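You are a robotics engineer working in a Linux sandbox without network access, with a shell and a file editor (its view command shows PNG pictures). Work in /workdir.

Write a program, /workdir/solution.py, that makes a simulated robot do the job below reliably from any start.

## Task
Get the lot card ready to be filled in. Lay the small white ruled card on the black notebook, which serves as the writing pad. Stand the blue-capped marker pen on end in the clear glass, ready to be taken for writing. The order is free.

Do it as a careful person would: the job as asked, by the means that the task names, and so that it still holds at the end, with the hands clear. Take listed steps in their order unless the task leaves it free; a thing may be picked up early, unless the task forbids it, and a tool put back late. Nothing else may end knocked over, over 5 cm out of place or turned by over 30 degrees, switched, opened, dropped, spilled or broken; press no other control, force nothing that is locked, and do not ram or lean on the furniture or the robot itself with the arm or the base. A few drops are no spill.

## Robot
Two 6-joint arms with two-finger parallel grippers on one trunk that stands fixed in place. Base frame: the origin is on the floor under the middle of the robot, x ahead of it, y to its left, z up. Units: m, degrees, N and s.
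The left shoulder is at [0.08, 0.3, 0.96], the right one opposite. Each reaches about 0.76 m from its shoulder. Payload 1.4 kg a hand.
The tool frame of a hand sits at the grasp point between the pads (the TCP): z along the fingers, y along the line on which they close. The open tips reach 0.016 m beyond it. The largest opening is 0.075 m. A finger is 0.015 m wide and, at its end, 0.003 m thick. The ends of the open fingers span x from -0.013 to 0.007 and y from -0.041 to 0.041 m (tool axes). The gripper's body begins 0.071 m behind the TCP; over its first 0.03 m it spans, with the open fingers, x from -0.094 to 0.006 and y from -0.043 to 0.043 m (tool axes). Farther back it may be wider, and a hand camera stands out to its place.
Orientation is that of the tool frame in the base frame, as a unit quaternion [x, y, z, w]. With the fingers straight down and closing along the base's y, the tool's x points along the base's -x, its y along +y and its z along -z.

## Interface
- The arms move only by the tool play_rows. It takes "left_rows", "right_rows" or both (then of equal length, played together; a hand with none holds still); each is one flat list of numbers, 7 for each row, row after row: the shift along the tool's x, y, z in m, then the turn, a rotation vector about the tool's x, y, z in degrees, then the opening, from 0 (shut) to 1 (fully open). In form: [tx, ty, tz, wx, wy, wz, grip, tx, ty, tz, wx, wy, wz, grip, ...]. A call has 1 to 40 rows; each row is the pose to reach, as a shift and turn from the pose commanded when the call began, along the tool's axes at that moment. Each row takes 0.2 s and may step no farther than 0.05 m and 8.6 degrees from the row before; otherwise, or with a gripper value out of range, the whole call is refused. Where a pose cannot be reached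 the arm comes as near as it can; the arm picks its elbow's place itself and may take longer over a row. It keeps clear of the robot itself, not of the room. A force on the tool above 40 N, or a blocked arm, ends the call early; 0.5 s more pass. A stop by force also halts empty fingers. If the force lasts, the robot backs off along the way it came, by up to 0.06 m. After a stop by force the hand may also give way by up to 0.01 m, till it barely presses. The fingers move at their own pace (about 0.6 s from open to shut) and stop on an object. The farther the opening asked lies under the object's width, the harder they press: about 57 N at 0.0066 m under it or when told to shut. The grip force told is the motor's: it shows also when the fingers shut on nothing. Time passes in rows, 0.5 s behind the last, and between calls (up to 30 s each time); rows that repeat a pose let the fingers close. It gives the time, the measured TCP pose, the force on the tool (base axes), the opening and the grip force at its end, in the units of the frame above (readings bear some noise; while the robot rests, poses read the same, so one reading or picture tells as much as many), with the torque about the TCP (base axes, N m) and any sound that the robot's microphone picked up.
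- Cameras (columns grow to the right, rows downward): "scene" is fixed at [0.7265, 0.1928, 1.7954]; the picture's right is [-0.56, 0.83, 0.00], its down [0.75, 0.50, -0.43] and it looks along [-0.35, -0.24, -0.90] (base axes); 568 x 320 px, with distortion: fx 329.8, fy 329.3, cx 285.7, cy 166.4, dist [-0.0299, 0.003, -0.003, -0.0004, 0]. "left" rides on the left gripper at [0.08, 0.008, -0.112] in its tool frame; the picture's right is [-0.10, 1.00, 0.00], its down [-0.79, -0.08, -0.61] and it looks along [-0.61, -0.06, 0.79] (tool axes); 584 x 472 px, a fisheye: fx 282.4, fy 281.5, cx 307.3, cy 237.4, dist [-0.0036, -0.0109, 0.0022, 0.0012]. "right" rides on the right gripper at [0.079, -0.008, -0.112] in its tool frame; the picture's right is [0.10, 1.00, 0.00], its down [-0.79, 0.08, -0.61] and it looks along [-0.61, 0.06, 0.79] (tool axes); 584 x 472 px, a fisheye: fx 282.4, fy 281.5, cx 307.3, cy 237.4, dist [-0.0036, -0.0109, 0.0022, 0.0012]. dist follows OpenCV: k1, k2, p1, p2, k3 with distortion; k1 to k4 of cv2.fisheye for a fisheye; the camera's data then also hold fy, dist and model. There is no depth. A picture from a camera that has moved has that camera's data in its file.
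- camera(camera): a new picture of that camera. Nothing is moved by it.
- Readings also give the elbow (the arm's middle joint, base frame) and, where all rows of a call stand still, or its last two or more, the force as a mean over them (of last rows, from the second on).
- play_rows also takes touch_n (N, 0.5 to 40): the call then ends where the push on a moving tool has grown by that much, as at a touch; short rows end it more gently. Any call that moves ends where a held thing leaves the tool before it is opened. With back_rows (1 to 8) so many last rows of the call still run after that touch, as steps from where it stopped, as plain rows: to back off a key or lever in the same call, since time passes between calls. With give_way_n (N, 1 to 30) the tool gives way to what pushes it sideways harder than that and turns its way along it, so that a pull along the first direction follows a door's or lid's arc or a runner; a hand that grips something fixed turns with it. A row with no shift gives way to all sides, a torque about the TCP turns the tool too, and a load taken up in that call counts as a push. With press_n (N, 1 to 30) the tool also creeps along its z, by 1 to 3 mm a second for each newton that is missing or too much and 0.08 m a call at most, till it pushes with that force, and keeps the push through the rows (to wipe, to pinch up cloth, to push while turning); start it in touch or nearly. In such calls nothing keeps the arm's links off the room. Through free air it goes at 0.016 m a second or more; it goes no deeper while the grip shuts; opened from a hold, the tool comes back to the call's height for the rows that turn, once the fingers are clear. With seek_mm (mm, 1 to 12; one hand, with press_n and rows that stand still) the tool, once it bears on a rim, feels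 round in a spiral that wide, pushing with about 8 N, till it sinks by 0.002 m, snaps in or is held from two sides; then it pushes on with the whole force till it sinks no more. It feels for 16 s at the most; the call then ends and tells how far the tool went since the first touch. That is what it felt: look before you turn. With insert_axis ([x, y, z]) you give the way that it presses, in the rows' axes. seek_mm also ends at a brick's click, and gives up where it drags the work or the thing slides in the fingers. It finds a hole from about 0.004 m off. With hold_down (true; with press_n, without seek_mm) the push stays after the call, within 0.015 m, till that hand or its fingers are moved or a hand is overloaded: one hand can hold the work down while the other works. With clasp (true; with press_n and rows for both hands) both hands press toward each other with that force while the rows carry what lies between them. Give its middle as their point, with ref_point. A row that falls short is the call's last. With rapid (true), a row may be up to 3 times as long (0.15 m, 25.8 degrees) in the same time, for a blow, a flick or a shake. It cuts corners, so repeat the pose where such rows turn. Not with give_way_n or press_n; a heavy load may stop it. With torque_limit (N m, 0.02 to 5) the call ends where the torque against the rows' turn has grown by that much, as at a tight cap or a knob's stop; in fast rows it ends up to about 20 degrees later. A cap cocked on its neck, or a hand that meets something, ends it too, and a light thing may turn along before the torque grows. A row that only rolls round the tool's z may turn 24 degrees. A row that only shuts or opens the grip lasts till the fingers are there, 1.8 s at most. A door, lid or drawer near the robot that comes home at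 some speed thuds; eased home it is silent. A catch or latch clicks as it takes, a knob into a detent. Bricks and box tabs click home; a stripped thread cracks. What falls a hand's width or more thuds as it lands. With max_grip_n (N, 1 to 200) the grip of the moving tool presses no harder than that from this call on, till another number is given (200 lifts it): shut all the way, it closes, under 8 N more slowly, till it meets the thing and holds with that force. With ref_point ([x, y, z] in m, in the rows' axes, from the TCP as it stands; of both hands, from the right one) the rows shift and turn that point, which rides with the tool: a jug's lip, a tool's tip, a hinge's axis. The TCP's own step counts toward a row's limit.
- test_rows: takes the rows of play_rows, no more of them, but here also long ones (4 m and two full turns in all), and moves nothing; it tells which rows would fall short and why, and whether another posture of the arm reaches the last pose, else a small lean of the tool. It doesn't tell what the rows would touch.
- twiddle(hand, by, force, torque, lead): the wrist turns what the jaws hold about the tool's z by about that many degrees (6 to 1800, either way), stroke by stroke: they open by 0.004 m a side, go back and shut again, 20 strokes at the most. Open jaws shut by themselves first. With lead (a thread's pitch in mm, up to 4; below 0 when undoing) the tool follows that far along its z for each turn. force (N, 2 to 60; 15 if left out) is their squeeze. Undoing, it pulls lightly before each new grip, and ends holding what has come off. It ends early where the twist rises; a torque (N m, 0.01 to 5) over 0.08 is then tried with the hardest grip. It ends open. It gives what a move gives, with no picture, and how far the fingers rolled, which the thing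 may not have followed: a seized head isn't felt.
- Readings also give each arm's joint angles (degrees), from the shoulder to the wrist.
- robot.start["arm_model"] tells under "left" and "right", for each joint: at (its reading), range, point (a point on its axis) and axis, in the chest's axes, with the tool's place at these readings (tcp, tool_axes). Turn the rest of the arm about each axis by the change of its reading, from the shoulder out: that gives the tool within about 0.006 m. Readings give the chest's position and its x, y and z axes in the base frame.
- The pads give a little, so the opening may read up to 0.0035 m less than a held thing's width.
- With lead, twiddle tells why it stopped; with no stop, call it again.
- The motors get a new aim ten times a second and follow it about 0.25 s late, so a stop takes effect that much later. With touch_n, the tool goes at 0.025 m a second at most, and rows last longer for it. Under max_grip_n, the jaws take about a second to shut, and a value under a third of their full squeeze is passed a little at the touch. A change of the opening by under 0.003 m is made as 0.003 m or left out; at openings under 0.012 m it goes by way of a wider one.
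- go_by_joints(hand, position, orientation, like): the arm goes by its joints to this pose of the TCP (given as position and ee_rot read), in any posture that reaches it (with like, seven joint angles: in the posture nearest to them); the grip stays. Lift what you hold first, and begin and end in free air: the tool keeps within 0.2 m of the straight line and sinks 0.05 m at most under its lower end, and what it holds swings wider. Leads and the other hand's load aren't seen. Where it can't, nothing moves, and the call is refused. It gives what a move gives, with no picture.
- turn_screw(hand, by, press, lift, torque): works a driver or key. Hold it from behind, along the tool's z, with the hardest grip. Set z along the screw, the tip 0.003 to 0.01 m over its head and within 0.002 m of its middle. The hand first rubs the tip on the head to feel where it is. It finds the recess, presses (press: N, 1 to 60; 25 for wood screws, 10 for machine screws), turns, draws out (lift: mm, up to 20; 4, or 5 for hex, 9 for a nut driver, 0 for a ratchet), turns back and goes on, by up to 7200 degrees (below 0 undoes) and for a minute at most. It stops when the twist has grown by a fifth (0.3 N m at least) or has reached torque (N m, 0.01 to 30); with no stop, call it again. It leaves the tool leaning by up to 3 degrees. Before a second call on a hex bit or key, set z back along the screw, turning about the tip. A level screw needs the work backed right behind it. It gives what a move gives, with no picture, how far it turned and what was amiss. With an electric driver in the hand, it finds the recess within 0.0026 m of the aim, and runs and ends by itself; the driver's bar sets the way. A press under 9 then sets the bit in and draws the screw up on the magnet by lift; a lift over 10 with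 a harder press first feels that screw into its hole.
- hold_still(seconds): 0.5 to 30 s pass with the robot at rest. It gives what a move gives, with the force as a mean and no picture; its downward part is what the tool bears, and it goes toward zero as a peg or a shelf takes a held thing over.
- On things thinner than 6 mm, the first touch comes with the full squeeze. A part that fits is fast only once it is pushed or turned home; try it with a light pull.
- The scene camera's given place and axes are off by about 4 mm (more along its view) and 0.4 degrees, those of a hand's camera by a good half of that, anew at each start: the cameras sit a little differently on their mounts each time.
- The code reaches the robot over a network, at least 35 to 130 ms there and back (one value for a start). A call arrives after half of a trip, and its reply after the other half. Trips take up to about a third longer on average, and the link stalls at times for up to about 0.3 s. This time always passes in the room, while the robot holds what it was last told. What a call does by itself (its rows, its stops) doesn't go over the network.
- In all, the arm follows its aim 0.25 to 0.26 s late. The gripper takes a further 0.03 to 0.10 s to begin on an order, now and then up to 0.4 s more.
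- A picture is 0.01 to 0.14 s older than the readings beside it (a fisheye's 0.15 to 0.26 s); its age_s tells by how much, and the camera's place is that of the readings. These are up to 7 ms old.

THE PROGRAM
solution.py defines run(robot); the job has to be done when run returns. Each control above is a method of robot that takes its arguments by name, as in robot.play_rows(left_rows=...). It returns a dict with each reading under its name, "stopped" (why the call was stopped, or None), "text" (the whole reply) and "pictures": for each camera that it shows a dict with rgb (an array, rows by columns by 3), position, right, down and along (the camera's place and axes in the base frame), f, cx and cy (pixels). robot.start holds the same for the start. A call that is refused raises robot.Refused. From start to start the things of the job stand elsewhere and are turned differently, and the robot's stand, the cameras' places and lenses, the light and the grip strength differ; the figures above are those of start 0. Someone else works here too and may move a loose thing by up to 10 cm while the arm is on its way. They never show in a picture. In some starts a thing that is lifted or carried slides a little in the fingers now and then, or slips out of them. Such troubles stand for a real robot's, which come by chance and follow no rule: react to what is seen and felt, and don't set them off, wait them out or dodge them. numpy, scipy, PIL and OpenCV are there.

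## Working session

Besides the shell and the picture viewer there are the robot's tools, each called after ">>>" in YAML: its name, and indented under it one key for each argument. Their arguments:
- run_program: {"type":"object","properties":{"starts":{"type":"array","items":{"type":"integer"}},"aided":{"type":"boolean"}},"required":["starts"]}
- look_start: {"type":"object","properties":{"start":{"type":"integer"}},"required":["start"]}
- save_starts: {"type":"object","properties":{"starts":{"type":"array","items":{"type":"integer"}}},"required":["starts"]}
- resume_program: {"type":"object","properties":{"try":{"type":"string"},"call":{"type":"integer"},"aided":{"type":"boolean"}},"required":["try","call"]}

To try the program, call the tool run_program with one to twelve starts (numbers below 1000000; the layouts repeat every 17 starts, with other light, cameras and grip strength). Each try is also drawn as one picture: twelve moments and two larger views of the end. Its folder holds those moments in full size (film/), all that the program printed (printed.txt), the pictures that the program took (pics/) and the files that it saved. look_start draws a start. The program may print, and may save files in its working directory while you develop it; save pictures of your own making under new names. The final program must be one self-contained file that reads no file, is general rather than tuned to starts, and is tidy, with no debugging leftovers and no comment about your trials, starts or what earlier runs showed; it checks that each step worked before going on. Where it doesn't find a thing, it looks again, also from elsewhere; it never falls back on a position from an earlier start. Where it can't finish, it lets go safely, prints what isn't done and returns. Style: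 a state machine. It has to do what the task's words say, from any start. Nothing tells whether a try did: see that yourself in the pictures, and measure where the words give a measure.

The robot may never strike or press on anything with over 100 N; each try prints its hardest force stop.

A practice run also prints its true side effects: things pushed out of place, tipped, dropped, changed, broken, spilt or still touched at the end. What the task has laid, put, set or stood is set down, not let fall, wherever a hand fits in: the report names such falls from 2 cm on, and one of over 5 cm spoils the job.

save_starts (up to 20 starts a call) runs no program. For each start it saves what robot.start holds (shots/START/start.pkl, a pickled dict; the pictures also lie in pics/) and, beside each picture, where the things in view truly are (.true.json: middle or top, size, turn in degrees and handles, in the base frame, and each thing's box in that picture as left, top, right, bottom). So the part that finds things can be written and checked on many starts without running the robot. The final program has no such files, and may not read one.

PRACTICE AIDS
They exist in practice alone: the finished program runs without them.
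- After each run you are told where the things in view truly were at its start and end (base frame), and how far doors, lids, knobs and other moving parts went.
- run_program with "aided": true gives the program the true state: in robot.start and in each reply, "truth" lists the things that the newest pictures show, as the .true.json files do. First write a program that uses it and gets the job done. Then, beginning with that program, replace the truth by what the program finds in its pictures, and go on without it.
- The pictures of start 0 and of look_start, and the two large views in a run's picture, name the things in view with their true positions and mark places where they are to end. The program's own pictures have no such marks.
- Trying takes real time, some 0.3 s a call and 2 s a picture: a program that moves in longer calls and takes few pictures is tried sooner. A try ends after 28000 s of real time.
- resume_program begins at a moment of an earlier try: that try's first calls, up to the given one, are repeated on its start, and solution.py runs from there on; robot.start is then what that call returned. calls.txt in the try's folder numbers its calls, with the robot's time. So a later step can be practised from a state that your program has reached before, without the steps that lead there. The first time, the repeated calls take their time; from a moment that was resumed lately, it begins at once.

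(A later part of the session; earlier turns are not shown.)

```bash
cd /workdir && cat src/27_calib.py src/30_hand.py src/35_plan.py
```

```text
def fit_arm(hand, views, sightings, card, height_doubt):
    """Fit the errors of an arm's joint readings and camera mount to several views of the card.

    The readings err by degrees, the fingertips only by millimetres, and each view has some backlash
    of its own. Returns both kinds of error and where the arm finds the card; None if the views disagree."""
    doubt = np.r_[np.full(6, np.radians(3)), np.full(3, 0.002), np.full(3, np.radians(0.25)),
                  0.007, 0.007, height_doubt, np.radians(0.7), 0.0005, np.full(6 * len(views), np.radians(0.2))]

    def unpack(scaled):
        x = scaled * doubt
        places = [view.placed(x[:6] + backlash, x[6:12]) for view, backlash in zip(views, x[17:].reshape(-1, 6))]
        return Thing(card.middle + x[12:15], card.heading + x[15]), places, x[16]

    def residuals(scaled, rays):
        guess, places, blur = unpack(scaled)
        tips = hand.kin.pose(hand.home + np.outer([0, 1], scaled[:6] * doubt[:6]))[0]
        parts = [scaled, (tips[1] - tips[0]) / [0.003, 0.004, 0.002]]
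        for (position, frame), (ray, sink, found) in zip(places, rays):
            way = ray @ frame.T
            edge = position + way * (guess.middle[2] - sink - position[2]) / way[:, 2:]
            parts.append(np.arcsinh((CARD_OUTLINE.misfit(edge, guess)[found] - blur) / 0.0005))
        return np.concatenate(parts)

    scaled = np.zeros(len(doubt))
    for reach in (0.016, 0.008, 0.003):
        rays = []
        for view, seen in zip(views, sightings):
            edge, found = CARD_OUTLINE.trace(view, seen, reach)
            rays.append((unit((edge - view.position) @ view.frame), seen.middle[2] - edge[:, 2:], found))
        scaled = least_squares(residuals, scaled, max_nfev=20, args=(rays,)).x
        guess, places, _ = unpack(scaled)
        sightings = [guess] * len(views)
        for view, place in zip(views, places):
            view.position, view.frame = place
    if min(found.mean() for _, _, found in rays) < 0.6 or np.abs(scaled[17:]).max() > 4:
        return None
    return scaled[:6] * doubt[:6], scaled[6:12] * doubt[6:12], guess


# ---------------------------------------------------------------- moving a hand

class Hand:
    """One arm. Joint angles and poses are true ones: the readings plus the calibrated offsets."""

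    FRICTION = np.radians([0.22, 0.6, 0.45, 0.3, 0.3, 0.25])    # by which each joint trails its aim
    PARKED = np.radians([-55, 12, 98, 52, 90, 0])
    BODY = np.array([[x, y, z, 0.004] for x in (-0.09, -0.044, 0.002) for y in (-0.041, 0, 0.041)
                     for z in (-0.075, -0.097)]
                    + [[-0.044, 0, -0.13, 0.035], [*CAMERA_PLACE, 0.022], [0.03, 0, -0.12, 0.015]])
    FINGER = np.array([[0, 0, 0.009, 0.007], [-0.008, 0, -0.008, 0.011], [-0.008, 0.006, -0.035, 0.012],
                       [-0.026, 0, -0.03, 0.012], [-0.012, 0.011, -0.058, 0.014], [-0.048, 0.004, -0.055, 0.014]])

    def __init__(self, robot, side):
        self.robot, self.side = robot, side
        self.outward = 1 if side == "left" else -1
        self.kin = Kinematics(robot.start, side)
        self.nominal = Kinematics(robot.start, side)
        self.offset, self.mount_error = np.zeros(6), np.zeros(6)
        self.calibrated = False
        self.load = np.zeros((0, 4))    # spheres that stand for what is held, in the tool frame
        self.take_readings(robot.start)
        self.home, self.command = self.reading.copy(), self.reading.copy()
        self.opening = min(self.width, MAX_OPENING)

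    def take_readings(self, reply):
        self.reading = np.radians(reply[f"{self.side}_joint angles"])[Kinematics.JOINTS]
        self.width = reply[f"{self.side}_grip_width"]

    @property
    def q(self):
        return self.reading + self.offset

    @property
    def pose(self):
        return self.kin.pose(self.q)

    def radial(self, p):
        return heading_of(p - self.kin.base)

    def clearance(self, q, bench, opening=None):
        """Least gap between the hand and the bench; with an opening, fingers and load count too."""
        _, knuckle, wrist, p, frame = self.kin.chain(q)
        spheres = self.BODY
        if opening is not None:
            finger = self.FINGER + [0, opening / 2, 0, 0]
            spheres = np.vstack([spheres, finger, finger * [1, -1, 1, 1], self.load])
        points = p[..., None, :] + spheres[:, :3] @ np.swapaxes(frame, -1, -2)
        gap = (bench.distance(points) - spheres[:, 3]).min(-1)
        return np.nan_to_num(np.minimum(gap, bench.distance(np.stack([knuckle, wrist])).min(0) - 0.045), nan=-1.0)

    def strain(self, q):
        """Cost of postures near a joint limit or with the arm nearly straight."""
        margin = np.minimum(self.kin.margin(q), np.degrees(np.nan_to_num(q[..., 2])) - 22)
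        return np.where(margin > 4, (np.maximum(22 - margin, 0) / 12) ** 2, np.inf)

    def play(self, path, opening=None, lead=True, **options):
        """Run through joint postures, one row each, and come to rest. Returns why the call was stopped, or None."""
        path = np.asarray(path) - self.offset
        if lead:
            path = path + self.leads(path)
        openings = np.broadcast_to(self.opening if opening is None else opening, len(path))
        path, openings = (np.concatenate([x, x[-1:], x[-1:]]) for x in self.split_long_steps(path, openings))
        for first in range(0, len(path), 40):
            part, grips = path[first:first + 40], openings[first:first + 40]
            (p0, frame0), (p, frame) = self.kin.pose(self.command), self.kin.pose(part)
            turns = Rotation.from_matrix(frame0.T @ frame).as_rotvec(degrees=True)
            rows = np.c_[(p - p0) @ frame0, turns, np.clip(grips / MAX_OPENING, 0, 1)]
            reply = self.robot.play_rows(**{f"{self.side}_rows": rows.ravel().tolist()}, **options)
            self.take_readings(reply)
            self.command, self.opening = part[-1], float(grips[-1])
            if reply["stopped"] or "short" in reply["text"]:
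                self.command = self.reading.copy()
                return reply["stopped"] or "the arm fell short"
        return None

    def leads(self, path):
        """How far the aim must lie ahead of each posture to make up for the joints' friction."""
        steps = np.diff(np.vstack([self.reading, path]), axis=0)
        lead = np.clip(self.command - self.reading, -self.FRICTION, self.FRICTION)
        leads = []
        for step in steps:
            lead = np.clip(lead + 4 * step, -self.FRICTION, self.FRICTION)
            leads.append(lead)
        return np.array(leads)

    def split_long_steps(self, path, openings):
        starts = np.vstack([self.command, path[:-1]])
        (p0, frame0), (p, frame) = self.kin.pose(starts), self.kin.pose(path)
        turns = Rotation.from_matrix(np.swapaxes(frame0, 1, 2) @ frame).magnitude()
        counts = np.maximum(np.linalg.norm(p - p0, axis=1) / 0.046, turns / np.radians(8)).astype(int) + 1
        parts = [np.linspace(a, b, n + 1)[1:] for a, b, n in zip(starts, path, counts)]
        return np.vstack(parts), np.repeat(openings, counts)

    def move(self, path, opening=None, **options):
        stopped = self.play(path, opening, **options)
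        if stopped:
            raise StepFailed(f"{self.side} hand: {stopped}")

    def paced(self, path, step):
        """Resample a fine path into rows of at most this length that begin and end gently."""
        p, frame = self.kin.pose(path)
        turns = Rotation.from_matrix(np.swapaxes(frame[:-1], 1, 2) @ frame[1:]).magnitude()
        lengths = np.maximum(np.linalg.norm(np.diff(p, axis=0), axis=1) / step, turns / np.radians(7))
        way = np.r_[0, np.cumsum(lengths + 1e-9)]
        count = int(way[-1]) + 2
        pace = np.minimum(np.minimum(np.arange(1, count + 1), np.arange(count, 0, -1)), 2)
        marks = np.cumsum(pace) / pace.sum() * way[-1]
        return np.stack([np.interp(marks, way, joint) for joint in path.T], 1)

    def straight(self, p, frame=None, step=0.02, start=None):
        """Rows that take the TCP on a straight line to a pose."""
        p0, frame0 = self.pose if start is None else start
        t = np.linspace(0, 1, 25)[:, None]
        swing = Rotation.from_matrix((frame0 if frame is None else frame) @ frame0.T).as_rotvec()
        path = self.kin.joints(p0 + t * (p - p0), Rotation.from_rotvec(t * swing).as_matrix() @ frame0)
        if (self.kin.margin(path - self.offset)[1:] < 1).any():
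            raise StepFailed(f"{self.side} hand: a straight move leaves the arm's reach")
        return self.paced(path, step)

    def travel(self, goal, bench, opening=None, step=0.04, gap=0.035):
        """Go to a posture by the joints, arching over whatever is in the way."""
        t = np.linspace(0, 1, 61)[:, None]
        wide = max(self.opening, opening or 0)
        ends = self.clearance(np.array([self.q, goal]), bench, wide)
        needed = np.minimum(gap, np.minimum(ends[0] + 0.1 * t[:, 0], ends[1] + 0.1 * (1 - t[:, 0])) - 0.004)
        for lift in np.radians([0, 4, 8, 12, 17, 23, 30, 40]):
            ramp = min(0.25, lift)
            across = np.clip((t - ramp / 2) / (1 - ramp), 0, 1)
            path = self.q + across * (goal - self.q)
            path[:, 1:2] -= lift * np.sin(np.pi / 2 * np.minimum(np.minimum(t, 1 - t) / 0.25, 1))
            if (self.clearance(path, bench, wide) >= needed).all():
                return self.move(self.paced(path, step), opening)
        raise StepFailed(f"{self.side} hand: no clear way")

    def settle(self, goal, tolerance=0.002, tries=4):
        """Nudge each joint through its friction until the TCP is where the posture puts it."""
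        for _ in range(tries):
            if np.linalg.norm(self.pose[0] - self.kin.pose(goal)[0]) < tolerance:
                return
            error, lag = goal - self.q, self.command - self.reading
            way = np.sign(error)
            lag = np.where(np.abs(error) > np.radians(0.07), way * np.clip(way * lag, 0.7 * self.FRICTION, 2.5 * self.FRICTION), lag)
            self.move([goal + lag], lead=False)

    def go(self, p, frame, step=0.02, opening=None):
        self.move(self.straight(p, frame, step), opening)

    def relax(self, press=0.0):
        """Take the tension out of the soft joints, so that the hand does not spring on when it comes free."""
        p, frame = self.pose
        self.move([self.kin.joints(p - press * UP, frame)], lead=False)

    def grip(self, opening, rows=4):
        """Open or shut the fingers gently, with the arm still."""
        self.move([self.command + self.offset] * rows, np.linspace(self.opening, opening, rows + 1)[1:], lead=False)

    def park(self, bench):
        goal = self.PARKED + self.offset
        if np.abs(goal - self.q).max() > np.radians(3):
            self.travel(goal, bench)

    def viewpoint(self, target, bench, wish, distance):
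        """The posture nearest to a wished swing, tilt and roll from which the camera has a point in clear view."""
        swing, tilt, roll = np.radians(wish) * [self.outward, 1, self.outward]
        d_swing, d_tilt, d_roll, d_far = grid(degrees(-30, 30, 10), degrees(-20, 30, 10), degrees(-30, 30, 15),
                                              [0, 0.03, 0.06, 0.1, 0.15])
        frame = aim(self.radial(target) + swing + d_swing, tilt + d_tilt, roll + d_roll)
        p = target - (frame @ CLEAR_VIEW) * (distance + d_far)[:, None] - frame @ CAMERA_PLACE
        q = self.kin.joints(p, frame)
        cost = self.strain(q) + 6 * (d_swing ** 2 + d_tilt ** 2 + d_roll ** 2) + 15 * d_far
        cost[self.clearance(q, bench, MAX_OPENING) < 0.035] = np.inf
        cost[self.clearance(q, Bench(bench.top, bench.edge), MAX_OPENING) < GLASS_HEIGHT + 0.01] = np.inf
        if not np.isfinite(cost.min()):
            raise StepFailed(f"{self.side} hand: no place to look from")
        return q[cost.argmin()]


# ---------------------------------------------------------------- planning

# The frame of a card that is held by its faces (ahead, left, face), in the tool frame.
PLATE = np.array([[0.0, 1.0, 0.0], [0.0, 0.0, 1.0], [1.0, 0.0, 0.0]])


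@dataclass
class Plan:
    """A pose of the tool, what it costs, and how a thing taken there lies in the hand."""
    cost: float = np.inf
    p: np.ndarray = None
    frame: np.ndarray = None
    hold: object = None

    @property
    def possible(self):
        return np.isfinite(self.cost)


def pinch(heading, dip):
    """Tool frame with one finger over the other, pointing ahead and dipping below the level."""
    return rot(2, heading) @ rot(1, dip) @ PLATE.T


def tip_drop(frame, width):
    """How far the lowest point of the fingertips lies under the TCP, given the width over both tips."""
    slope = frame[..., 2, :]
    return -TIP * slope[..., 2] + 0.004 * np.abs(slope[..., 0]) + width / 2 * np.abs(slope[..., 1])


def pose_cost(hand, bench, p, frame, gap, opening=None):
    """Strain of the arm at these poses; infinite out of reach or too near to something."""
    q = hand.kin.joints(p, frame)
    cost = hand.strain(q)
    fine = np.isfinite(cost)
    cost[fine] += np.where(hand.clearance(q[fine], bench, opening) > gap, 0, np.inf)
    return cost


def plan_standing(hand, bench, hold):
    """How to stand a held marker on the floor of the glass, as upright as the arm allows."""
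    heading, side_lean, fore_lean = grid(degrees(-180, 175, 5), degrees(-6, 6, 6), np.radians([0, -5, 5, -10, 10, -16, 16]))
    frame = rot(2, heading) @ rot(0, side_lean) @ rot(1, fore_lean + np.pi - np.arctan2(hold.way[0], hold.way[2]))
    shaft = -frame @ hold.way
    floor = bench.glass.middle - (GLASS_HEIGHT - GLASS_FLOOR) * (UP + shaft * [0.5, 0.5, 0])
    p = floor - frame @ hold.foot
    q = hand.kin.joints(p, frame)
    cost = hand.strain(q) + 60 * (side_lean ** 2 + fore_lean ** 2)
    fine = np.isfinite(cost)
    p, frame, shaft, cost = p[fine], frame[fine], shaft[fine], cost[fine]
    if not fine.any():
        return Plan()
    fingers = p[:, None] + hand.FINGER[:, :3] @ np.swapaxes(frame, 1, 2) - bench.glass.middle
    from_rim = np.hypot(np.hypot(fingers[..., 0], fingers[..., 1]) - GLASS_RADIUS, np.maximum(fingers[..., 2], 0))
    cost += 400 * np.maximum(0.01 - (from_rim - hand.FINGER[:, 3]).min(1), 0)
    cost += pose_cost(hand, bench, p, frame, 0.012) + pose_cost(hand, bench, p + OVER_GLASS * shaft, frame, 0.03)
    best = cost.argmin()
    return Plan(cost[best], p[best], frame[best], hold)


def plan_marker_grasp(hand, bench):
    """How to take the lying marker near one end, the cap if it may be, so that it can be stood in the glass."""
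    marker, rest = bench.marker, replace(bench, marker=None)
    best = Plan()
    by_cap, bank = grid([True, False], degrees(-25, 25, 5))
    heading = marker.heading + np.pi * by_cap
    spot = marker.middle - along(heading) * (MARKER_LENGTH / 2 - MARKER_HOLD)
    for roll, slope in zip(*grid([0, np.pi], degrees(-20, 55, 5))):
        frame = rot(2, heading) @ rot(0, bank) @ aim(0, slope, roll)
        sink = (tip_drop(frame, 2 * MARKER_RADIUS + 0.006) - MARKER_RADIUS) / -frame[:, 2, 2]
        p = spot - sink[:, None] * frame[..., 2]
        cost = (pose_cost(hand, rest, p, frame, 0.008) + pose_cost(hand, rest, p + 0.025 * UP, frame, 0.008, MARKER_OPENING)
                + pose_cost(hand, rest, p + OVER_MARKER * UP, frame, 0.015, MARKER_OPENING)
                + 30 * bank ** 2 + 2 * (slope - 0.45) ** 2 + 2 * ~by_cap)
        k = cost.argmin()
        if cost[k] < best.cost:
            hold = MarkerHold(sink[k] * UP, along(heading[k]) @ frame[k], MARKER_LENGTH - MARKER_HOLD, by_cap[k])
            plan = Plan(cost[k] + plan_standing(hand, rest, hold).cost, p[k], frame[k], hold)
            best = min(best, plan, key=lambda plan: plan.cost)
    return best


def card_reach(card, points, way):
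    """How far the card goes on, in a level direction, from points on it."""
    local, heading = ((x @ rot(2, card.heading))[..., :2] for x in (points - card.middle, way))
    return np.min((CARD / 2 - local * np.sign(heading)) / np.maximum(np.abs(heading), 1e-6), -1)


def stroke_room(bench, card, tips, way, follow):
    """How far fingertips can go one way before they skid off a card that follows them only in part, or off the bench."""
    on_card = (card_reach(card, tips, way) - TIP_MARGIN) / (1 - follow)
    return np.minimum(on_card, (bench.depth(tips) - TIP_MARGIN) / max(-way[0], 1e-6))


def plan_stroke(hand, bench, shift):
    """Where and how to press the shut fingers on the card to draw it along.

    It follows best under the broad side of a steep fingertip. The hold is the share of the way that it follows."""
    card, way, length = bench.card, unit(shift), np.linalg.norm(shift)
    styles = np.array([(tilt, roll, follow) for tilt in (14, 21, 28, 34) for roll, follow in ((-90, 0.7), (0, 0.55), (90, 0.7))]
                      + [(58, -90, 0.3), (58, 90, 0.3)])
    a, b, swing, style = grid(np.linspace(-1, 1, 5), np.linspace(-1, 1, 3), degrees(-30, 30, 15), np.arange(len(styles)))
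    tilt, roll, follow = styles[style].T
    tips = card.middle + (np.c_[a, b, 0 * a] * np.r_[CARD / 2 - TIP_MARGIN - 0.005, 0]) @ rot(2, card.heading).T
    stroke = np.minimum(stroke_room(bench, card, tips, way, follow), length / follow)
    frame = aim(hand.radial(tips) + swing, np.radians(tilt), np.radians(roll))
    p = tips - frame[..., 2] * TIP * [1, 1, 0] + tip_drop(frame, 0.004)[:, None] * UP
    cost = (2 * swing ** 2 + 10 * (0.7 - follow) + 0.4 * (a ** 2 + b ** 2) + 6 * (1 - stroke * follow / length)
            + np.where((stroke > 0.004) & (bench.depth(tips) > TIP_MARGIN), 0, np.inf))
    for part in np.linspace(0, 1, 4):
        k = np.flatnonzero(np.isfinite(cost))
        place = p[k] + part * stroke[k, None] * way
        cost[k] += (pose_cost(hand, bench, place, frame[k], 0.012) + pose_cost(hand, bench, place + OVER_CARD * UP, frame[k], 0.008, 0.0)) / 4
    best = cost.argmin()
    return Plan(cost[best], p[best], frame[best], follow[best])


def overhanging_place(bench, card, y):
    """Where the card's middle must lie to overhang the edge far enough, yet safely."""
    rest = np.clip(card_reach(card, card.middle, along(np.pi)) - 0.034, CARD_REST, 0.03)
    return np.array([bench.edge[0] + bench.edge[1] * y + rest, y, bench.top + CARD_THICKNESS])


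def plan_card_grasp(hand, bench, card):
    """How to get the open fingers round the part of the card that overhangs the edge."""
    heading, dip, aside = grid(degrees(-20, 45, 5), degrees(8, 24, 4), np.arange(-0.02, 0.021, 0.01))
    way, across = along(heading), along(heading + np.pi / 2)
    line = card.middle + aside[:, None] * across
    near = np.min([card_reach(card, line + side * across, -way) for side in (-0.005, 0.005)], 0)
    free = (bench.depth(line) + EDGE_GAP + 0.007 * np.abs(way[:, 1])) / way[:, 0]
    bite = np.minimum(near - free, 0.024)
    frame = pinch(heading, dip)
    under_edge = line - near[:, None] * way - UNDER_CARD * UP
    p = under_edge + frame[..., 2] * (bite - TIP)[:, None] + frame[..., 1] * CARD_OPENING / 2
    cost = (pose_cost(hand, bench, p, frame, 0.01) + pose_cost(hand, bench, p - BEFORE_CARD * way, frame, 0.01)
            + 15 * dip ** 2 + 30 * np.abs(aside) + np.where(bite > 0.012, 150 * (0.024 - bite), np.inf))
    k = cost.argmin()
    return Plan(cost[k], p[k], frame[k], Thing(np.array([near[k] - bite[k] + TIP, -aside[k], 0.0]), card.heading - heading[k]))


def heel_of(hold):
    """How far a held card reaches ahead of the TCP."""
    return hold.corners(CARD)[:, 0].max()


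def closing_path(plan, card):
    """Places and openings by which the lower finger raises the card's near edge till both fingers lie flat on it."""
    far, way = heel_of(plan.hold), unit(plan.frame[:, 2] * [1, 1, 0])
    heel = card.middle + rot(2, heading_of(way)) @ [far - plan.hold.middle[0], -plan.hold.middle[1], 0]
    return np.linspace(plan.p, heel - far * plan.frame[:, 2], 9)[1:], np.linspace(CARD_OPENING, 0, 9)[1:]


def plan_route(hand, bench):
    """The next stop of the card on a free way to a place where the hand can take it, and whether it is the last."""
    card = bench.card
    outline = np.vstack([CARD_OUTLINE.points @ rot(2, card.heading).T, card.corners(CARD) - card.middle])
    needed = min(0.015, bench.distance_from_things(card.middle + outline).min() - 0.001)
    best = np.inf, None, False
    for y in np.arange(-0.2, 0.4, 0.02):
        goal = overhanging_place(bench, card, y)
        grasp = plan_card_grasp(hand, bench, Thing(goal, card.heading))
        for via in (goal, np.r_[max(card.middle[0], goal[0] + 0.03), goal[1:]], np.r_[goal[0] + 0.03, card.middle[1:]]):
            way = np.vstack([np.linspace(card.middle, via, 12)[1:], np.linspace(via, goal, 12)])
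            squeeze = max(needed - bench.distance_from_things(way[:, None] + outline).min(), 0)
            cost = (grasp.cost + 8 * (level_distance(card.middle, via) + level_distance(via, goal))
                    + 2 * (via is not goal) + 600 * squeeze)
            if cost < best[0] and (via is goal or level_distance(card.middle, via) > 0.015):
                best = cost, via, via is goal
    if best[1] is None:
        raise StepFailed("there is no place at the edge where the card can be taken")
    return best[1:]


def laying_path(hold, middle, heading):
    """Poses and openings that lay a held card with its middle on a point.

    The far edge touches down first; then the opening jaws lower the near edge on the lower finger."""
    way = along(heading)
    far = heel_of(hold)
    near = hold.middle[0] - card_reach(hold, hold.middle * [1, 0, 0], along(np.pi))
    heel = middle + rot(2, heading) @ [far - hold.middle[0], -hold.middle[1], 0]
    part = np.linspace(0, 1, 9)
    dip, opening = LAY_DIP + (LEAVE_DIP - LAY_DIP) * part, 0.03 * part
    last_slope = np.arcsin(np.clip(((TIP - near) * np.sin(LEAVE_DIP) + 0.002) / (far - near), 0, np.sin(LAY_DIP)))
    edge = heel - (far - near) * (rot(2, heading) @ rot(1, LAY_DIP + (last_slope - LAY_DIP) * part))[..., 0]
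    frame = pinch(heading, dip)
    p = edge - frame[..., 2] * near + frame[..., 1] * opening[:, None] / 2
    out = p[-1] - np.outer(np.linspace(0, 1, 6)[1:], way * (TIP - near + 0.012))
    return np.vstack([p, out]), np.vstack([frame, [frame[-1]] * 5]), np.r_[opening, [opening[-1]] * 5]


def plan_laying(hand, bench, hold, place):
    """The laying path that suits the arm and squares the card best with the place, or None."""
    best, chosen = np.inf, None
    for heading in degrees(-30, 60, 5):
        p, frame, opening = laying_path(hold, place.middle, heading)
        cost = (pose_cost(hand, bench, p, frame, 0.003).mean() + 0.5 * (heading - 0.2) ** 2
                + np.sin(heading + hold.heading - place.heading) ** 2)
        if cost < best:
            best, chosen = cost, (p, frame, opening)
    return chosen
```

```bash
cd /workdir && cat src/40_job.py
```

```text
# ---------------------------------------------------------------- the job

class State(Enum):
    SURVEY = auto()
    SEARCH = auto()
    CALIBRATE = auto()
    INSPECT_GLASS = auto()
    TAKE_MARKER = auto()
    STAND_MARKER = auto()
    SLIDE_CARD = auto()
    TAKE_CARD = auto()
    LAY_CARD = auto()
    CENTRE_CARD = auto()
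    RECOVER = auto()
    FINISH = auto()


class Job:
    """Each state is the method of the same name and returns the next state."""

    VISITS = {State.SEARCH: 5, State.CALIBRATE: 6, State.INSPECT_GLASS: 12, State.TAKE_MARKER: 12,
              State.SLIDE_CARD: 16, State.TAKE_CARD: 20, State.CENTRE_CARD: 3, State.RECOVER: 40}
    CALIBRATION_VIEWS = [(25, 45, -70), (-20, 15, -30), (0, 40, 60), (0, 30, 0)]    # swing, tilt, roll in degrees
    CLOSE_VIEWS = [(0, 20, 0), (25, 30, -40), (-25, 30, 40)]

    def __init__(self, robot):
        self.robot = robot
        self.left, self.right = Hand(robot, "left"), Hand(robot, "right")
        self.hand = self.right          # the one at work; the other is parked
        self.bench = Bench()
        self.visits = Counter()
        self.missing = []               # things that the last look at the bench did not show
        self.grasp = None               # how and where the held thing was taken
        self.way_out = None             # shift that frees the hand from where it works
        self.marker_done = self.marker_just_seen = self.card_done = False

    def run(self):
        state = State.SURVEY
        while state is not State.FINISH:
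            if not self.may(state):
                state = State.FINISH if state is State.RECOVER else State.SURVEY
                continue
            self.visits[state] += 1
            try:
                state = getattr(self, state.name.lower())()
            except (StepFailed, self.robot.Refused) as trouble:
                print(f"{state.name}: {trouble}")
                state = State.RECOVER
        if not self.marker_done:
            print("Not done: the marker does not stand in the glass.")
        if not self.card_done:
            print("Not done: the card does not lie on the notebook.")

    def may(self, *states):
        return all(self.visits[state] < self.VISITS.get(state, np.inf) for state in states)

    # ---- looking

    def use(self, hand):
        """Park the other hand, or with None both."""
        for other in (self.hand, self.left, self.right):
            if other is not hand:
                other.park(self.bench)
        self.hand = hand or self.hand
        return hand

    def picture(self, hand=None):
        camera = hand.side if hand else "scene"
        return View(self.robot.camera(camera=camera)["pictures"][camera], hand)

    def look(self, target, wish, distance=0.24):
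        self.hand.travel(self.hand.viewpoint(target, self.bench, wish, distance), self.bench)
        return self.picture(self.hand)

    def find(self, name, view, near, reach):
        """A thing in a view, on the bench or, for the card and the marker, on the notebook; or None."""
        finder = FINDERS[name]
        thing = finder.find(view, np.r_[near[:2], self.bench.top + finder.height], reach)
        if name in ("card", "marker"):
            spot = thing.middle if thing else near
            if self.bench.on_book(spot):
                return finder.find(view, self.bench.raised(spot, finder.height), 0.03) or thing
        return thing

    def locate(self, name):
        """Look at a thing closely, from elsewhere if need be. Returns the view that shows it."""
        guess = getattr(self.bench, name).middle
        for wish in self.CLOSE_VIEWS:
            view = self.look(guess, wish)
            thing = self.find(name, view, guess, 0.13)
            if thing:
                setattr(self.bench, name, thing)
                return view
        setattr(self.bench, name, None)
        raise StepFailed(f"the {name} is not where it was seen")

    def see_edge(self, view):
        y = self.bench.card.middle[1]
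        edge = find_edge(view, self.bench.top, self.bench.edge, 0.015, (y - 0.17, y + 0.17))
        if edge and abs(edge[1] - self.bench.edge[1]) < 0.05:
            self.bench.edge = edge

    def survey(self):
        """Take stock with the scene camera and choose what to do next."""
        bench = self.bench
        self.use(None)
        view = self.picture()
        bench.edge = find_edge(view, bench.top, (0.45, 0.0), 0.17, (-0.45, 0.45)) or bench.edge
        middle = np.array([(bench.edge[0] or 0.45) + 0.15, 0.0, 0.0])
        for name in FINDERS:
            thing = self.find(name, view, middle, (0.2, 0.6))
            if thing or name in ("card", "marker"):
                setattr(bench, name, thing)
        if self.marker_done:
            bench.marker = None
            self.marker_done = self.marker_just_seen or standing_likeness([view], bench.glass) > 0.5
        self.marker_just_seen = False
        self.missing = [name for name in FINDERS if getattr(bench, name) is None
                        and not (name == "marker" and bench.marker_stands)]
        return State.SEARCH if self.missing and self.may(State.SEARCH) else self.next_task()

    def search(self):
        """Look over the bench with the hand cameras, from high up, for what the scene camera missed."""
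        bench = self.bench
        high = Bench(bench.top + 0.06, bench.edge)
        for hand, y in sorted([(self.right, -0.3), (self.right, -0.08), (self.left, 0.15), (self.left, 0.38)],
                              key=lambda stop: (stop[1] > 0) == ("glass" in self.missing or "marker" in self.missing)):
            target = np.array([(bench.edge[0] or 0.45) + 0.14, y, bench.top])
            self.use(hand).travel(hand.viewpoint(target, high, (0, 20, 0), 0.33), high, gap=0.09)
            view = self.picture(hand)
            for name in list(self.missing):
                thing = self.find(name, view, target, (0.2, 0.22))
                if thing:
                    setattr(bench, name, thing)
                    self.missing.remove(name)
            if not self.missing:
                break
        return self.next_task()

    def next_task(self):
        bench = self.bench
        card_on_book = bool(bench.card) and bench.on_book(bench.card.middle)
        self.card_done = card_on_book and bench.book.outside(bench.card.corners(CARD), BOOK).max() < 0.002
        if bench.card and not (self.left.calibrated and self.right.calibrated) and self.may(State.CALIBRATE):
            return State.CALIBRATE
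        if not self.marker_done and bench.glass and self.may(State.INSPECT_GLASS, State.TAKE_MARKER):
            if bench.marker or bench.marker_stands or self.visits[State.INSPECT_GLASS] == 0:
                return State.INSPECT_GLASS
        if card_on_book:
            return State.CENTRE_CARD if not self.card_done and self.may(State.CENTRE_CARD) else self.wind_up()
        if bench.card and bench.book and self.may(State.SLIDE_CARD, State.TAKE_CARD):
            return State.TAKE_CARD if plan_card_grasp(self.left, bench, bench.card).possible else State.SLIDE_CARD
        return self.wind_up()

    def wind_up(self):
        self.use(None)
        return State.FINISH

    def calibrate(self):
        """Learn one arm's errors from the card, and line the arm up with the scene camera."""
        bench = self.bench
        first = not (self.left.calibrated or self.right.calibrated)
        hand = self.use(self.right if self.left.calibrated else self.left)
        views, sightings = [], []
        for wish in self.CALIBRATION_VIEWS:
            view = self.look(bench.card.middle, wish)
            seen, share = CARD_OUTLINE.fit(view, CARD_OUTLINE.search(view, bench.card.middle, 0.06))
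            skew = wrap(seen.heading - bench.card.heading, np.pi)
            if share > 0.25 and abs(skew) < 0.3:
                views.append(view)
                sightings.append(Thing(seen.middle, bench.card.heading + skew))
        self.use(None)
        again = self.find("card", self.picture(), bench.card.middle, 0.13)
        if again and level_distance(again.middle, bench.card.middle) > 0.004:
            raise StepFailed("the card was moved while the hand looked at it")
        fit = fit_arm(hand, views, sightings, bench.card, 0.01 if first else 0.003) if len(views) >= 3 else None
        if fit is None:
            raise StepFailed("the views of the card do not agree")
        hand.offset, hand.mount_error, card = fit
        if first:
            bench.top += card.middle[2] - bench.card.middle[2]
            bench.card.middle[2] = card.middle[2]
        hand.kin.base = hand.kin.base + bench.card.middle - card.middle
        hand.calibrated = True
        return State.SURVEY

    # ---- the marker

    def inspect_glass(self):
        """Find the glass closely, and see from two sides whether the marker stands in it."""
        bench = self.bench
        self.use(self.right)
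        views = [self.locate("glass")]
        if bench.marker_stands or standing_likeness(views, bench.glass) > 0.6:
            bench.marker_stands = True
            views.append(self.look(bench.glass.middle, (30, 45, -30)))
            bench.marker_stands = standing_likeness(views, bench.glass) > 0.6
        self.marker_done = self.marker_just_seen = bench.marker_stands
        return State.TAKE_MARKER if bench.marker and not self.marker_done else State.SURVEY

    def take_marker(self):
        bench = self.bench
        hand = self.use(min((self.right, self.left), key=lambda hand: plan_marker_grasp(hand, bench).cost - (hand is self.right)))
        self.locate("marker")
        plan = plan_marker_grasp(hand, bench)
        if not plan.possible:
            raise StepFailed("the marker cannot be taken as it lies")
        over = hand.kin.joints(plan.p + OVER_MARKER * UP, plan.frame)
        hand.travel(over, bench, MARKER_OPENING)
        hand.settle(over)
        seen = self.find("marker", self.picture(hand), bench.marker.middle, 0.13)
        if seen is None:
            raise StepFailed("the marker is not under the hand")
        shift, twist = seen.middle - bench.marker.middle, wrap(seen.heading - bench.marker.heading)
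        bench.marker = seen
        if np.linalg.norm(shift) > 0.012 or abs(twist) > 0.15:
            return State.TAKE_MARKER
        plan.p = plan.p + shift
        self.way_out = OVER_MARKER * UP
        hand.go(plan.p - 0.002 * UP, plan.frame, 0.015)
        if hand.pose[0][2] > plan.p[2] + 0.011:
            raise StepFailed("a finger came down on something")
        hand.grip(0.0)
        if not self.holds_marker():
            raise StepFailed("the fingers missed the marker")
        self.grasp, bench.marker = plan, None
        hand.go(plan.p + OVER_MARKER * UP, plan.frame)
        self.way_out = None
        self.see_marker(self.picture(hand))
        return State.STAND_MARKER

    def holds_marker(self):
        return self.hand.opening == 0 and abs(self.hand.width - 2 * MARKER_RADIUS) < 0.006

    def see_marker(self, view):
        """Check the held marker. Returns how far its foot has moved in the hand."""
        if not self.holds_marker():
            raise StepFailed("the marker has slipped out of the fingers")
        before = self.grasp.hold
        self.grasp.hold = see_marker_hold(view.seen_from(*self.hand.pose), before)
        self.hand.load = self.grasp.hold.spheres()
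        return np.linalg.norm(self.grasp.hold.foot - before.foot)

    def glass_stays(self, views):
        """True if the views show the glass in its place, False if elsewhere, None if they do not show it."""
        glass = self.bench.glass
        rings = [RIM.search(view, glass.middle, 0.13) for view in views]
        ring, strength = max(rings, key=lambda found: found[1])
        here = max(RIM.search(view, glass.middle, 0.009)[1] for view in views)
        if strength > max(0.22, 1.3 * here) and level_distance(ring.middle, glass.middle) > 0.012:
            self.bench.glass = ring
            return False
        return True if here > 0.18 else None

    def stand_marker(self):
        bench, hand = self.bench, self.hand
        looked_again = False
        for _ in range(6):
            plan = plan_standing(hand, bench, self.grasp.hold)
            if not plan.possible:
                raise StepFailed("the glass is out of reach with this hold")
            shaft = -plan.frame @ plan.hold.way
            over = hand.kin.joints(plan.p + OVER_GLASS * shaft, plan.frame)
            hand.travel(over, bench, gap=0.02)
            hand.settle(over, 0.003)
            view = self.picture(hand)
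            slid = self.see_marker(view)
            stays = self.glass_stays([view, self.picture()])
            if stays is False or (stays is None and not looked_again):
                self.locate("glass")
                looked_again = True
            elif slid < 0.008 and self.lower_marker(plan, shaft):
                break
        else:
            raise StepFailed("the marker could not be brought into the glass")
        hand.relax(0.001)
        hand.grip(0.04, 6)
        self.grasp, hand.load, bench.marker_stands = None, hand.load[:0], True
        hand.go(hand.pose[0] + 0.07 * shaft, plan.frame)
        self.way_out = None
        return State.INSPECT_GLASS

    def lower_marker(self, plan, shaft):
        """Lower the marker till its foot bears on the floor of the glass; else take it out again."""
        hand = self.hand
        self.way_out = OVER_GLASS * shaft
        for height in (GLASS_HEIGHT - GLASS_FLOOR - 0.015, 0.02, 0.002, -0.004, -0.01, -0.016):
            hand.go(plan.p + height * shaft, plan.frame, 0.015)
            reached = (hand.pose[0] - plan.p) @ shaft
            if reached > height + max(0.004, 0.12 * height):
                break
        if not self.holds_marker():
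            raise StepFailed("the marker has slipped out of the fingers")
        if reached < 0.028 and self.glass_stays([self.picture(hand), self.picture()]) is not False:
            return True
        hand.go(plan.p + OVER_GLASS * shaft, plan.frame)
        self.way_out = None
        self.locate("glass")
        return False

    # ---- the card

    def slide_card(self):
        """Draw the card towards the edge, till it overhangs."""
        stop, last = plan_route(self.left, self.bench)
        self.draw(lambda card: overhanging_place(self.bench, card, stop[1]) if last else stop)
        return State.TAKE_CARD if plan_card_grasp(self.left, self.bench, self.bench.card).possible else State.SLIDE_CARD

    def centre_card(self):
        self.draw(lambda card: self.bench.book.middle)
        return State.SURVEY

    def draw(self, goal_of):
        """Press a fingertip on the card and slide it to a goal, or as far as one stroke allows."""
        bench = self.bench
        shift = (goal_of(bench.card) - bench.card.middle) * [1, 1, 0]
        hand, plan = min(((hand, plan_stroke(hand, bench, shift)) for hand in (self.left, self.right)),
                         key=lambda option: option[1].cost + (option[0] is self.right))
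        if not plan.possible:
            raise StepFailed("the card is out of reach")
        self.use(hand).travel(hand.kin.joints(plan.p + OVER_CARD * UP, plan.frame), bench, 0.0)
        self.way_out = OVER_CARD * UP
        target = plan.p - CARD_PRESS * UP
        hand.go(target, plan.frame, 0.012)
        for pull in range(12):
            card, tip = self.see_pressed_card()
            rest = (goal_of(card) - card.middle) * [1, 1, 0]
            way, length = unit(rest), np.linalg.norm(rest)
            lag = max((target + plan.frame[:, 2] * TIP - tip) @ way, 0)
            room = stroke_room(bench, card, tip, way, 0.6 * plan.hold) - lag * (bench.depth(tip) < 0.04)
            if abs(rest[0]) < 0.003 and length < 0.012 or room < min(length, 0.008) or pull == 11:
                break
            ahead = target + way * min(length, room, 0.06)
            if not np.isfinite(pose_cost(hand, bench, ahead[None] + CARD_PRESS * UP, plan.frame[None], 0.006)[0]):
                break
            hand.move(hand.straight(ahead, plan.frame, 0.012, (target, plan.frame)))
            target = ahead
        hand.relax(CARD_PRESS / 3)
        hand.go(hand.pose[0] + OVER_CARD * UP, hand.pose[1], 0.015)
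        self.way_out = None

    def see_pressed_card(self):
        """Find the card and the edge from the pressing hand, and check that the fingertip is on the card."""
        bench = self.bench
        p, frame = self.hand.pose
        tip = p + frame[:, 2] * TIP
        view = self.picture(self.hand)
        card = self.find("card", view, tip, 0.07)
        if card is None or card.outside(tip, CARD) > -0.003:
            raise StepFailed("the fingertip is not on the card")
        bench.card = card
        self.see_edge(view)
        return card, tip

    def take_card(self):
        bench, hand = self.bench, self.use(self.left)
        self.see_edge(self.locate("card"))
        plan = plan_card_grasp(hand, bench, bench.card)
        if not plan.possible:
            return State.SLIDE_CARD
        way = unit(plan.frame[:, 2] * [1, 1, 0])
        before = hand.kin.joints(plan.p - BEFORE_CARD * way, plan.frame)
        hand.travel(before, bench, CARD_OPENING)
        hand.settle(before)
        self.way_out = -BEFORE_CARD * way
        hand.go(plan.p, plan.frame, 0.012)
        hand.settle(hand.kin.joints(plan.p, plan.frame))
        if np.linalg.norm(hand.pose[0] - plan.p) > 0.007:
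            raise StepFailed("the fingers did not get round the card")
        places, openings = closing_path(plan, bench.card)
        hand.move(hand.kin.joints(places, plan.frame), openings)
        hand.grip(0.0, 2)
        self.grasp, self.way_out = plan, 0.04 * UP
        hand.go(places[-1] + 0.05 * (UP + way), pinch(heading_of(way), 0.35), 0.012)
        self.way_out = None
        self.see_held_card(self.picture())
        return State.LAY_CARD

    def see_held_card(self, view):
        """Check the held card in the scene. Returns how far it has moved in the hand."""
        hand, before = self.hand, self.grasp.hold
        p, frame = hand.pose
        seen = CARD_OUTLINE.find(view.seen_from(p, frame @ PLATE), before.middle, 0.03)
        if seen and seen.outside(TIP * along(0.0), CARD) < 0.004:
            self.grasp.hold = seen
        elif self.find("card", view, p, 0.25):
            self.grasp = None
            raise StepFailed("the card is not in the fingers")
        hand.load = np.c_[self.grasp.hold.corners(CARD) @ PLATE.T, np.full(4, 0.002)]
        return max(level_distance(self.grasp.hold.middle, before.middle),
                   CARD[1] / 2 * abs(wrap(self.grasp.hold.heading - before.heading, np.pi)))

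    def book_stays(self, view):
        before = self.bench.book
        self.bench.book = self.find("book", view, before.middle, 0.13) or before
        return level_distance(self.bench.book.middle, before.middle) < 0.008

    def lay_card(self):
        for _ in range(5):
            path = self.bring_card(self.bench.book, 0.02)
            view = self.picture()
            if self.book_stays(view) & (self.see_held_card(view) < 0.008):
                self.hand.go(path[0][0], path[1][0], 0.008)
                if self.book_stays(self.picture()):
                    self.release_card(path)
                    return State.SURVEY
                self.hand.go(path[0][0] + 0.03 * UP, path[1][0])
        raise StepFailed("the card could not be brought onto the notebook")

    def bring_card(self, place, height):
        """Carry the card to just over the start of its laying path, which is returned."""
        path = plan_laying(self.hand, self.bench, self.grasp.hold, place)
        if path is None:
            raise StepFailed("the place for the card is out of reach")
        over = self.hand.kin.joints(path[0][0] + height * UP, path[1][0])
        self.hand.travel(over, self.bench, gap=0.015)
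        self.hand.settle(over)
        return path

    def release_card(self, path):
        hand, (p, frame, opening) = self.hand, path
        self.grasp, hand.load = None, hand.load[:0]
        self.way_out = 0.04 * (UP - unit(frame[-1, :, 2] * [1, 1, 0]))
        hand.move(np.repeat(hand.kin.joints(p, frame), 2, 0), np.repeat(opening, 2))
        hand.go(p[-1] + self.way_out * [0.3, 0.3, 1], frame[-1])
        self.way_out = None

    # ---- trouble

    def recover(self):
        """Free the hand and put down whatever it still holds."""
        hand, grasp, way_out = self.hand, self.grasp, self.way_out
        self.way_out = None
        if way_out is not None:
            hand.relax()
            if grasp is None and hand.width > 0.004:
                hand.grip(max(hand.opening, 0.04))
            hand.go(hand.pose[0] + way_out, hand.pose[1])
        if grasp and self.visits[State.RECOVER] % 4:
            if isinstance(grasp.hold, MarkerHold) and self.holds_marker():
                self.put_marker_back()
            elif isinstance(grasp.hold, Thing):
                self.put_card_back()
        self.grasp, hand.load = None, hand.load[:0]
        return State.SURVEY

    def put_marker_back(self):
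        hand, grasp = self.hand, self.grasp
        hand.travel(hand.kin.joints(grasp.p + OVER_MARKER * UP, grasp.frame), self.bench, gap=0.02)
        hand.go(grasp.p, grasp.frame, 0.012)
        hand.grip(0.035, 6)
        self.grasp = None
        hand.go(grasp.p + OVER_MARKER * UP, grasp.frame)

    def put_card_back(self):
        self.see_held_card(self.picture())
        place = self.bench.raised(self.bench.card.middle + 0.07 * along(0.0), 0.0)
        path = self.bring_card(Thing(place, self.bench.card.heading), 0.02)
        self.hand.go(path[0][0], path[1][0], 0.008)
        self.release_card(path)


def run(robot):
    Job(robot).run()
```

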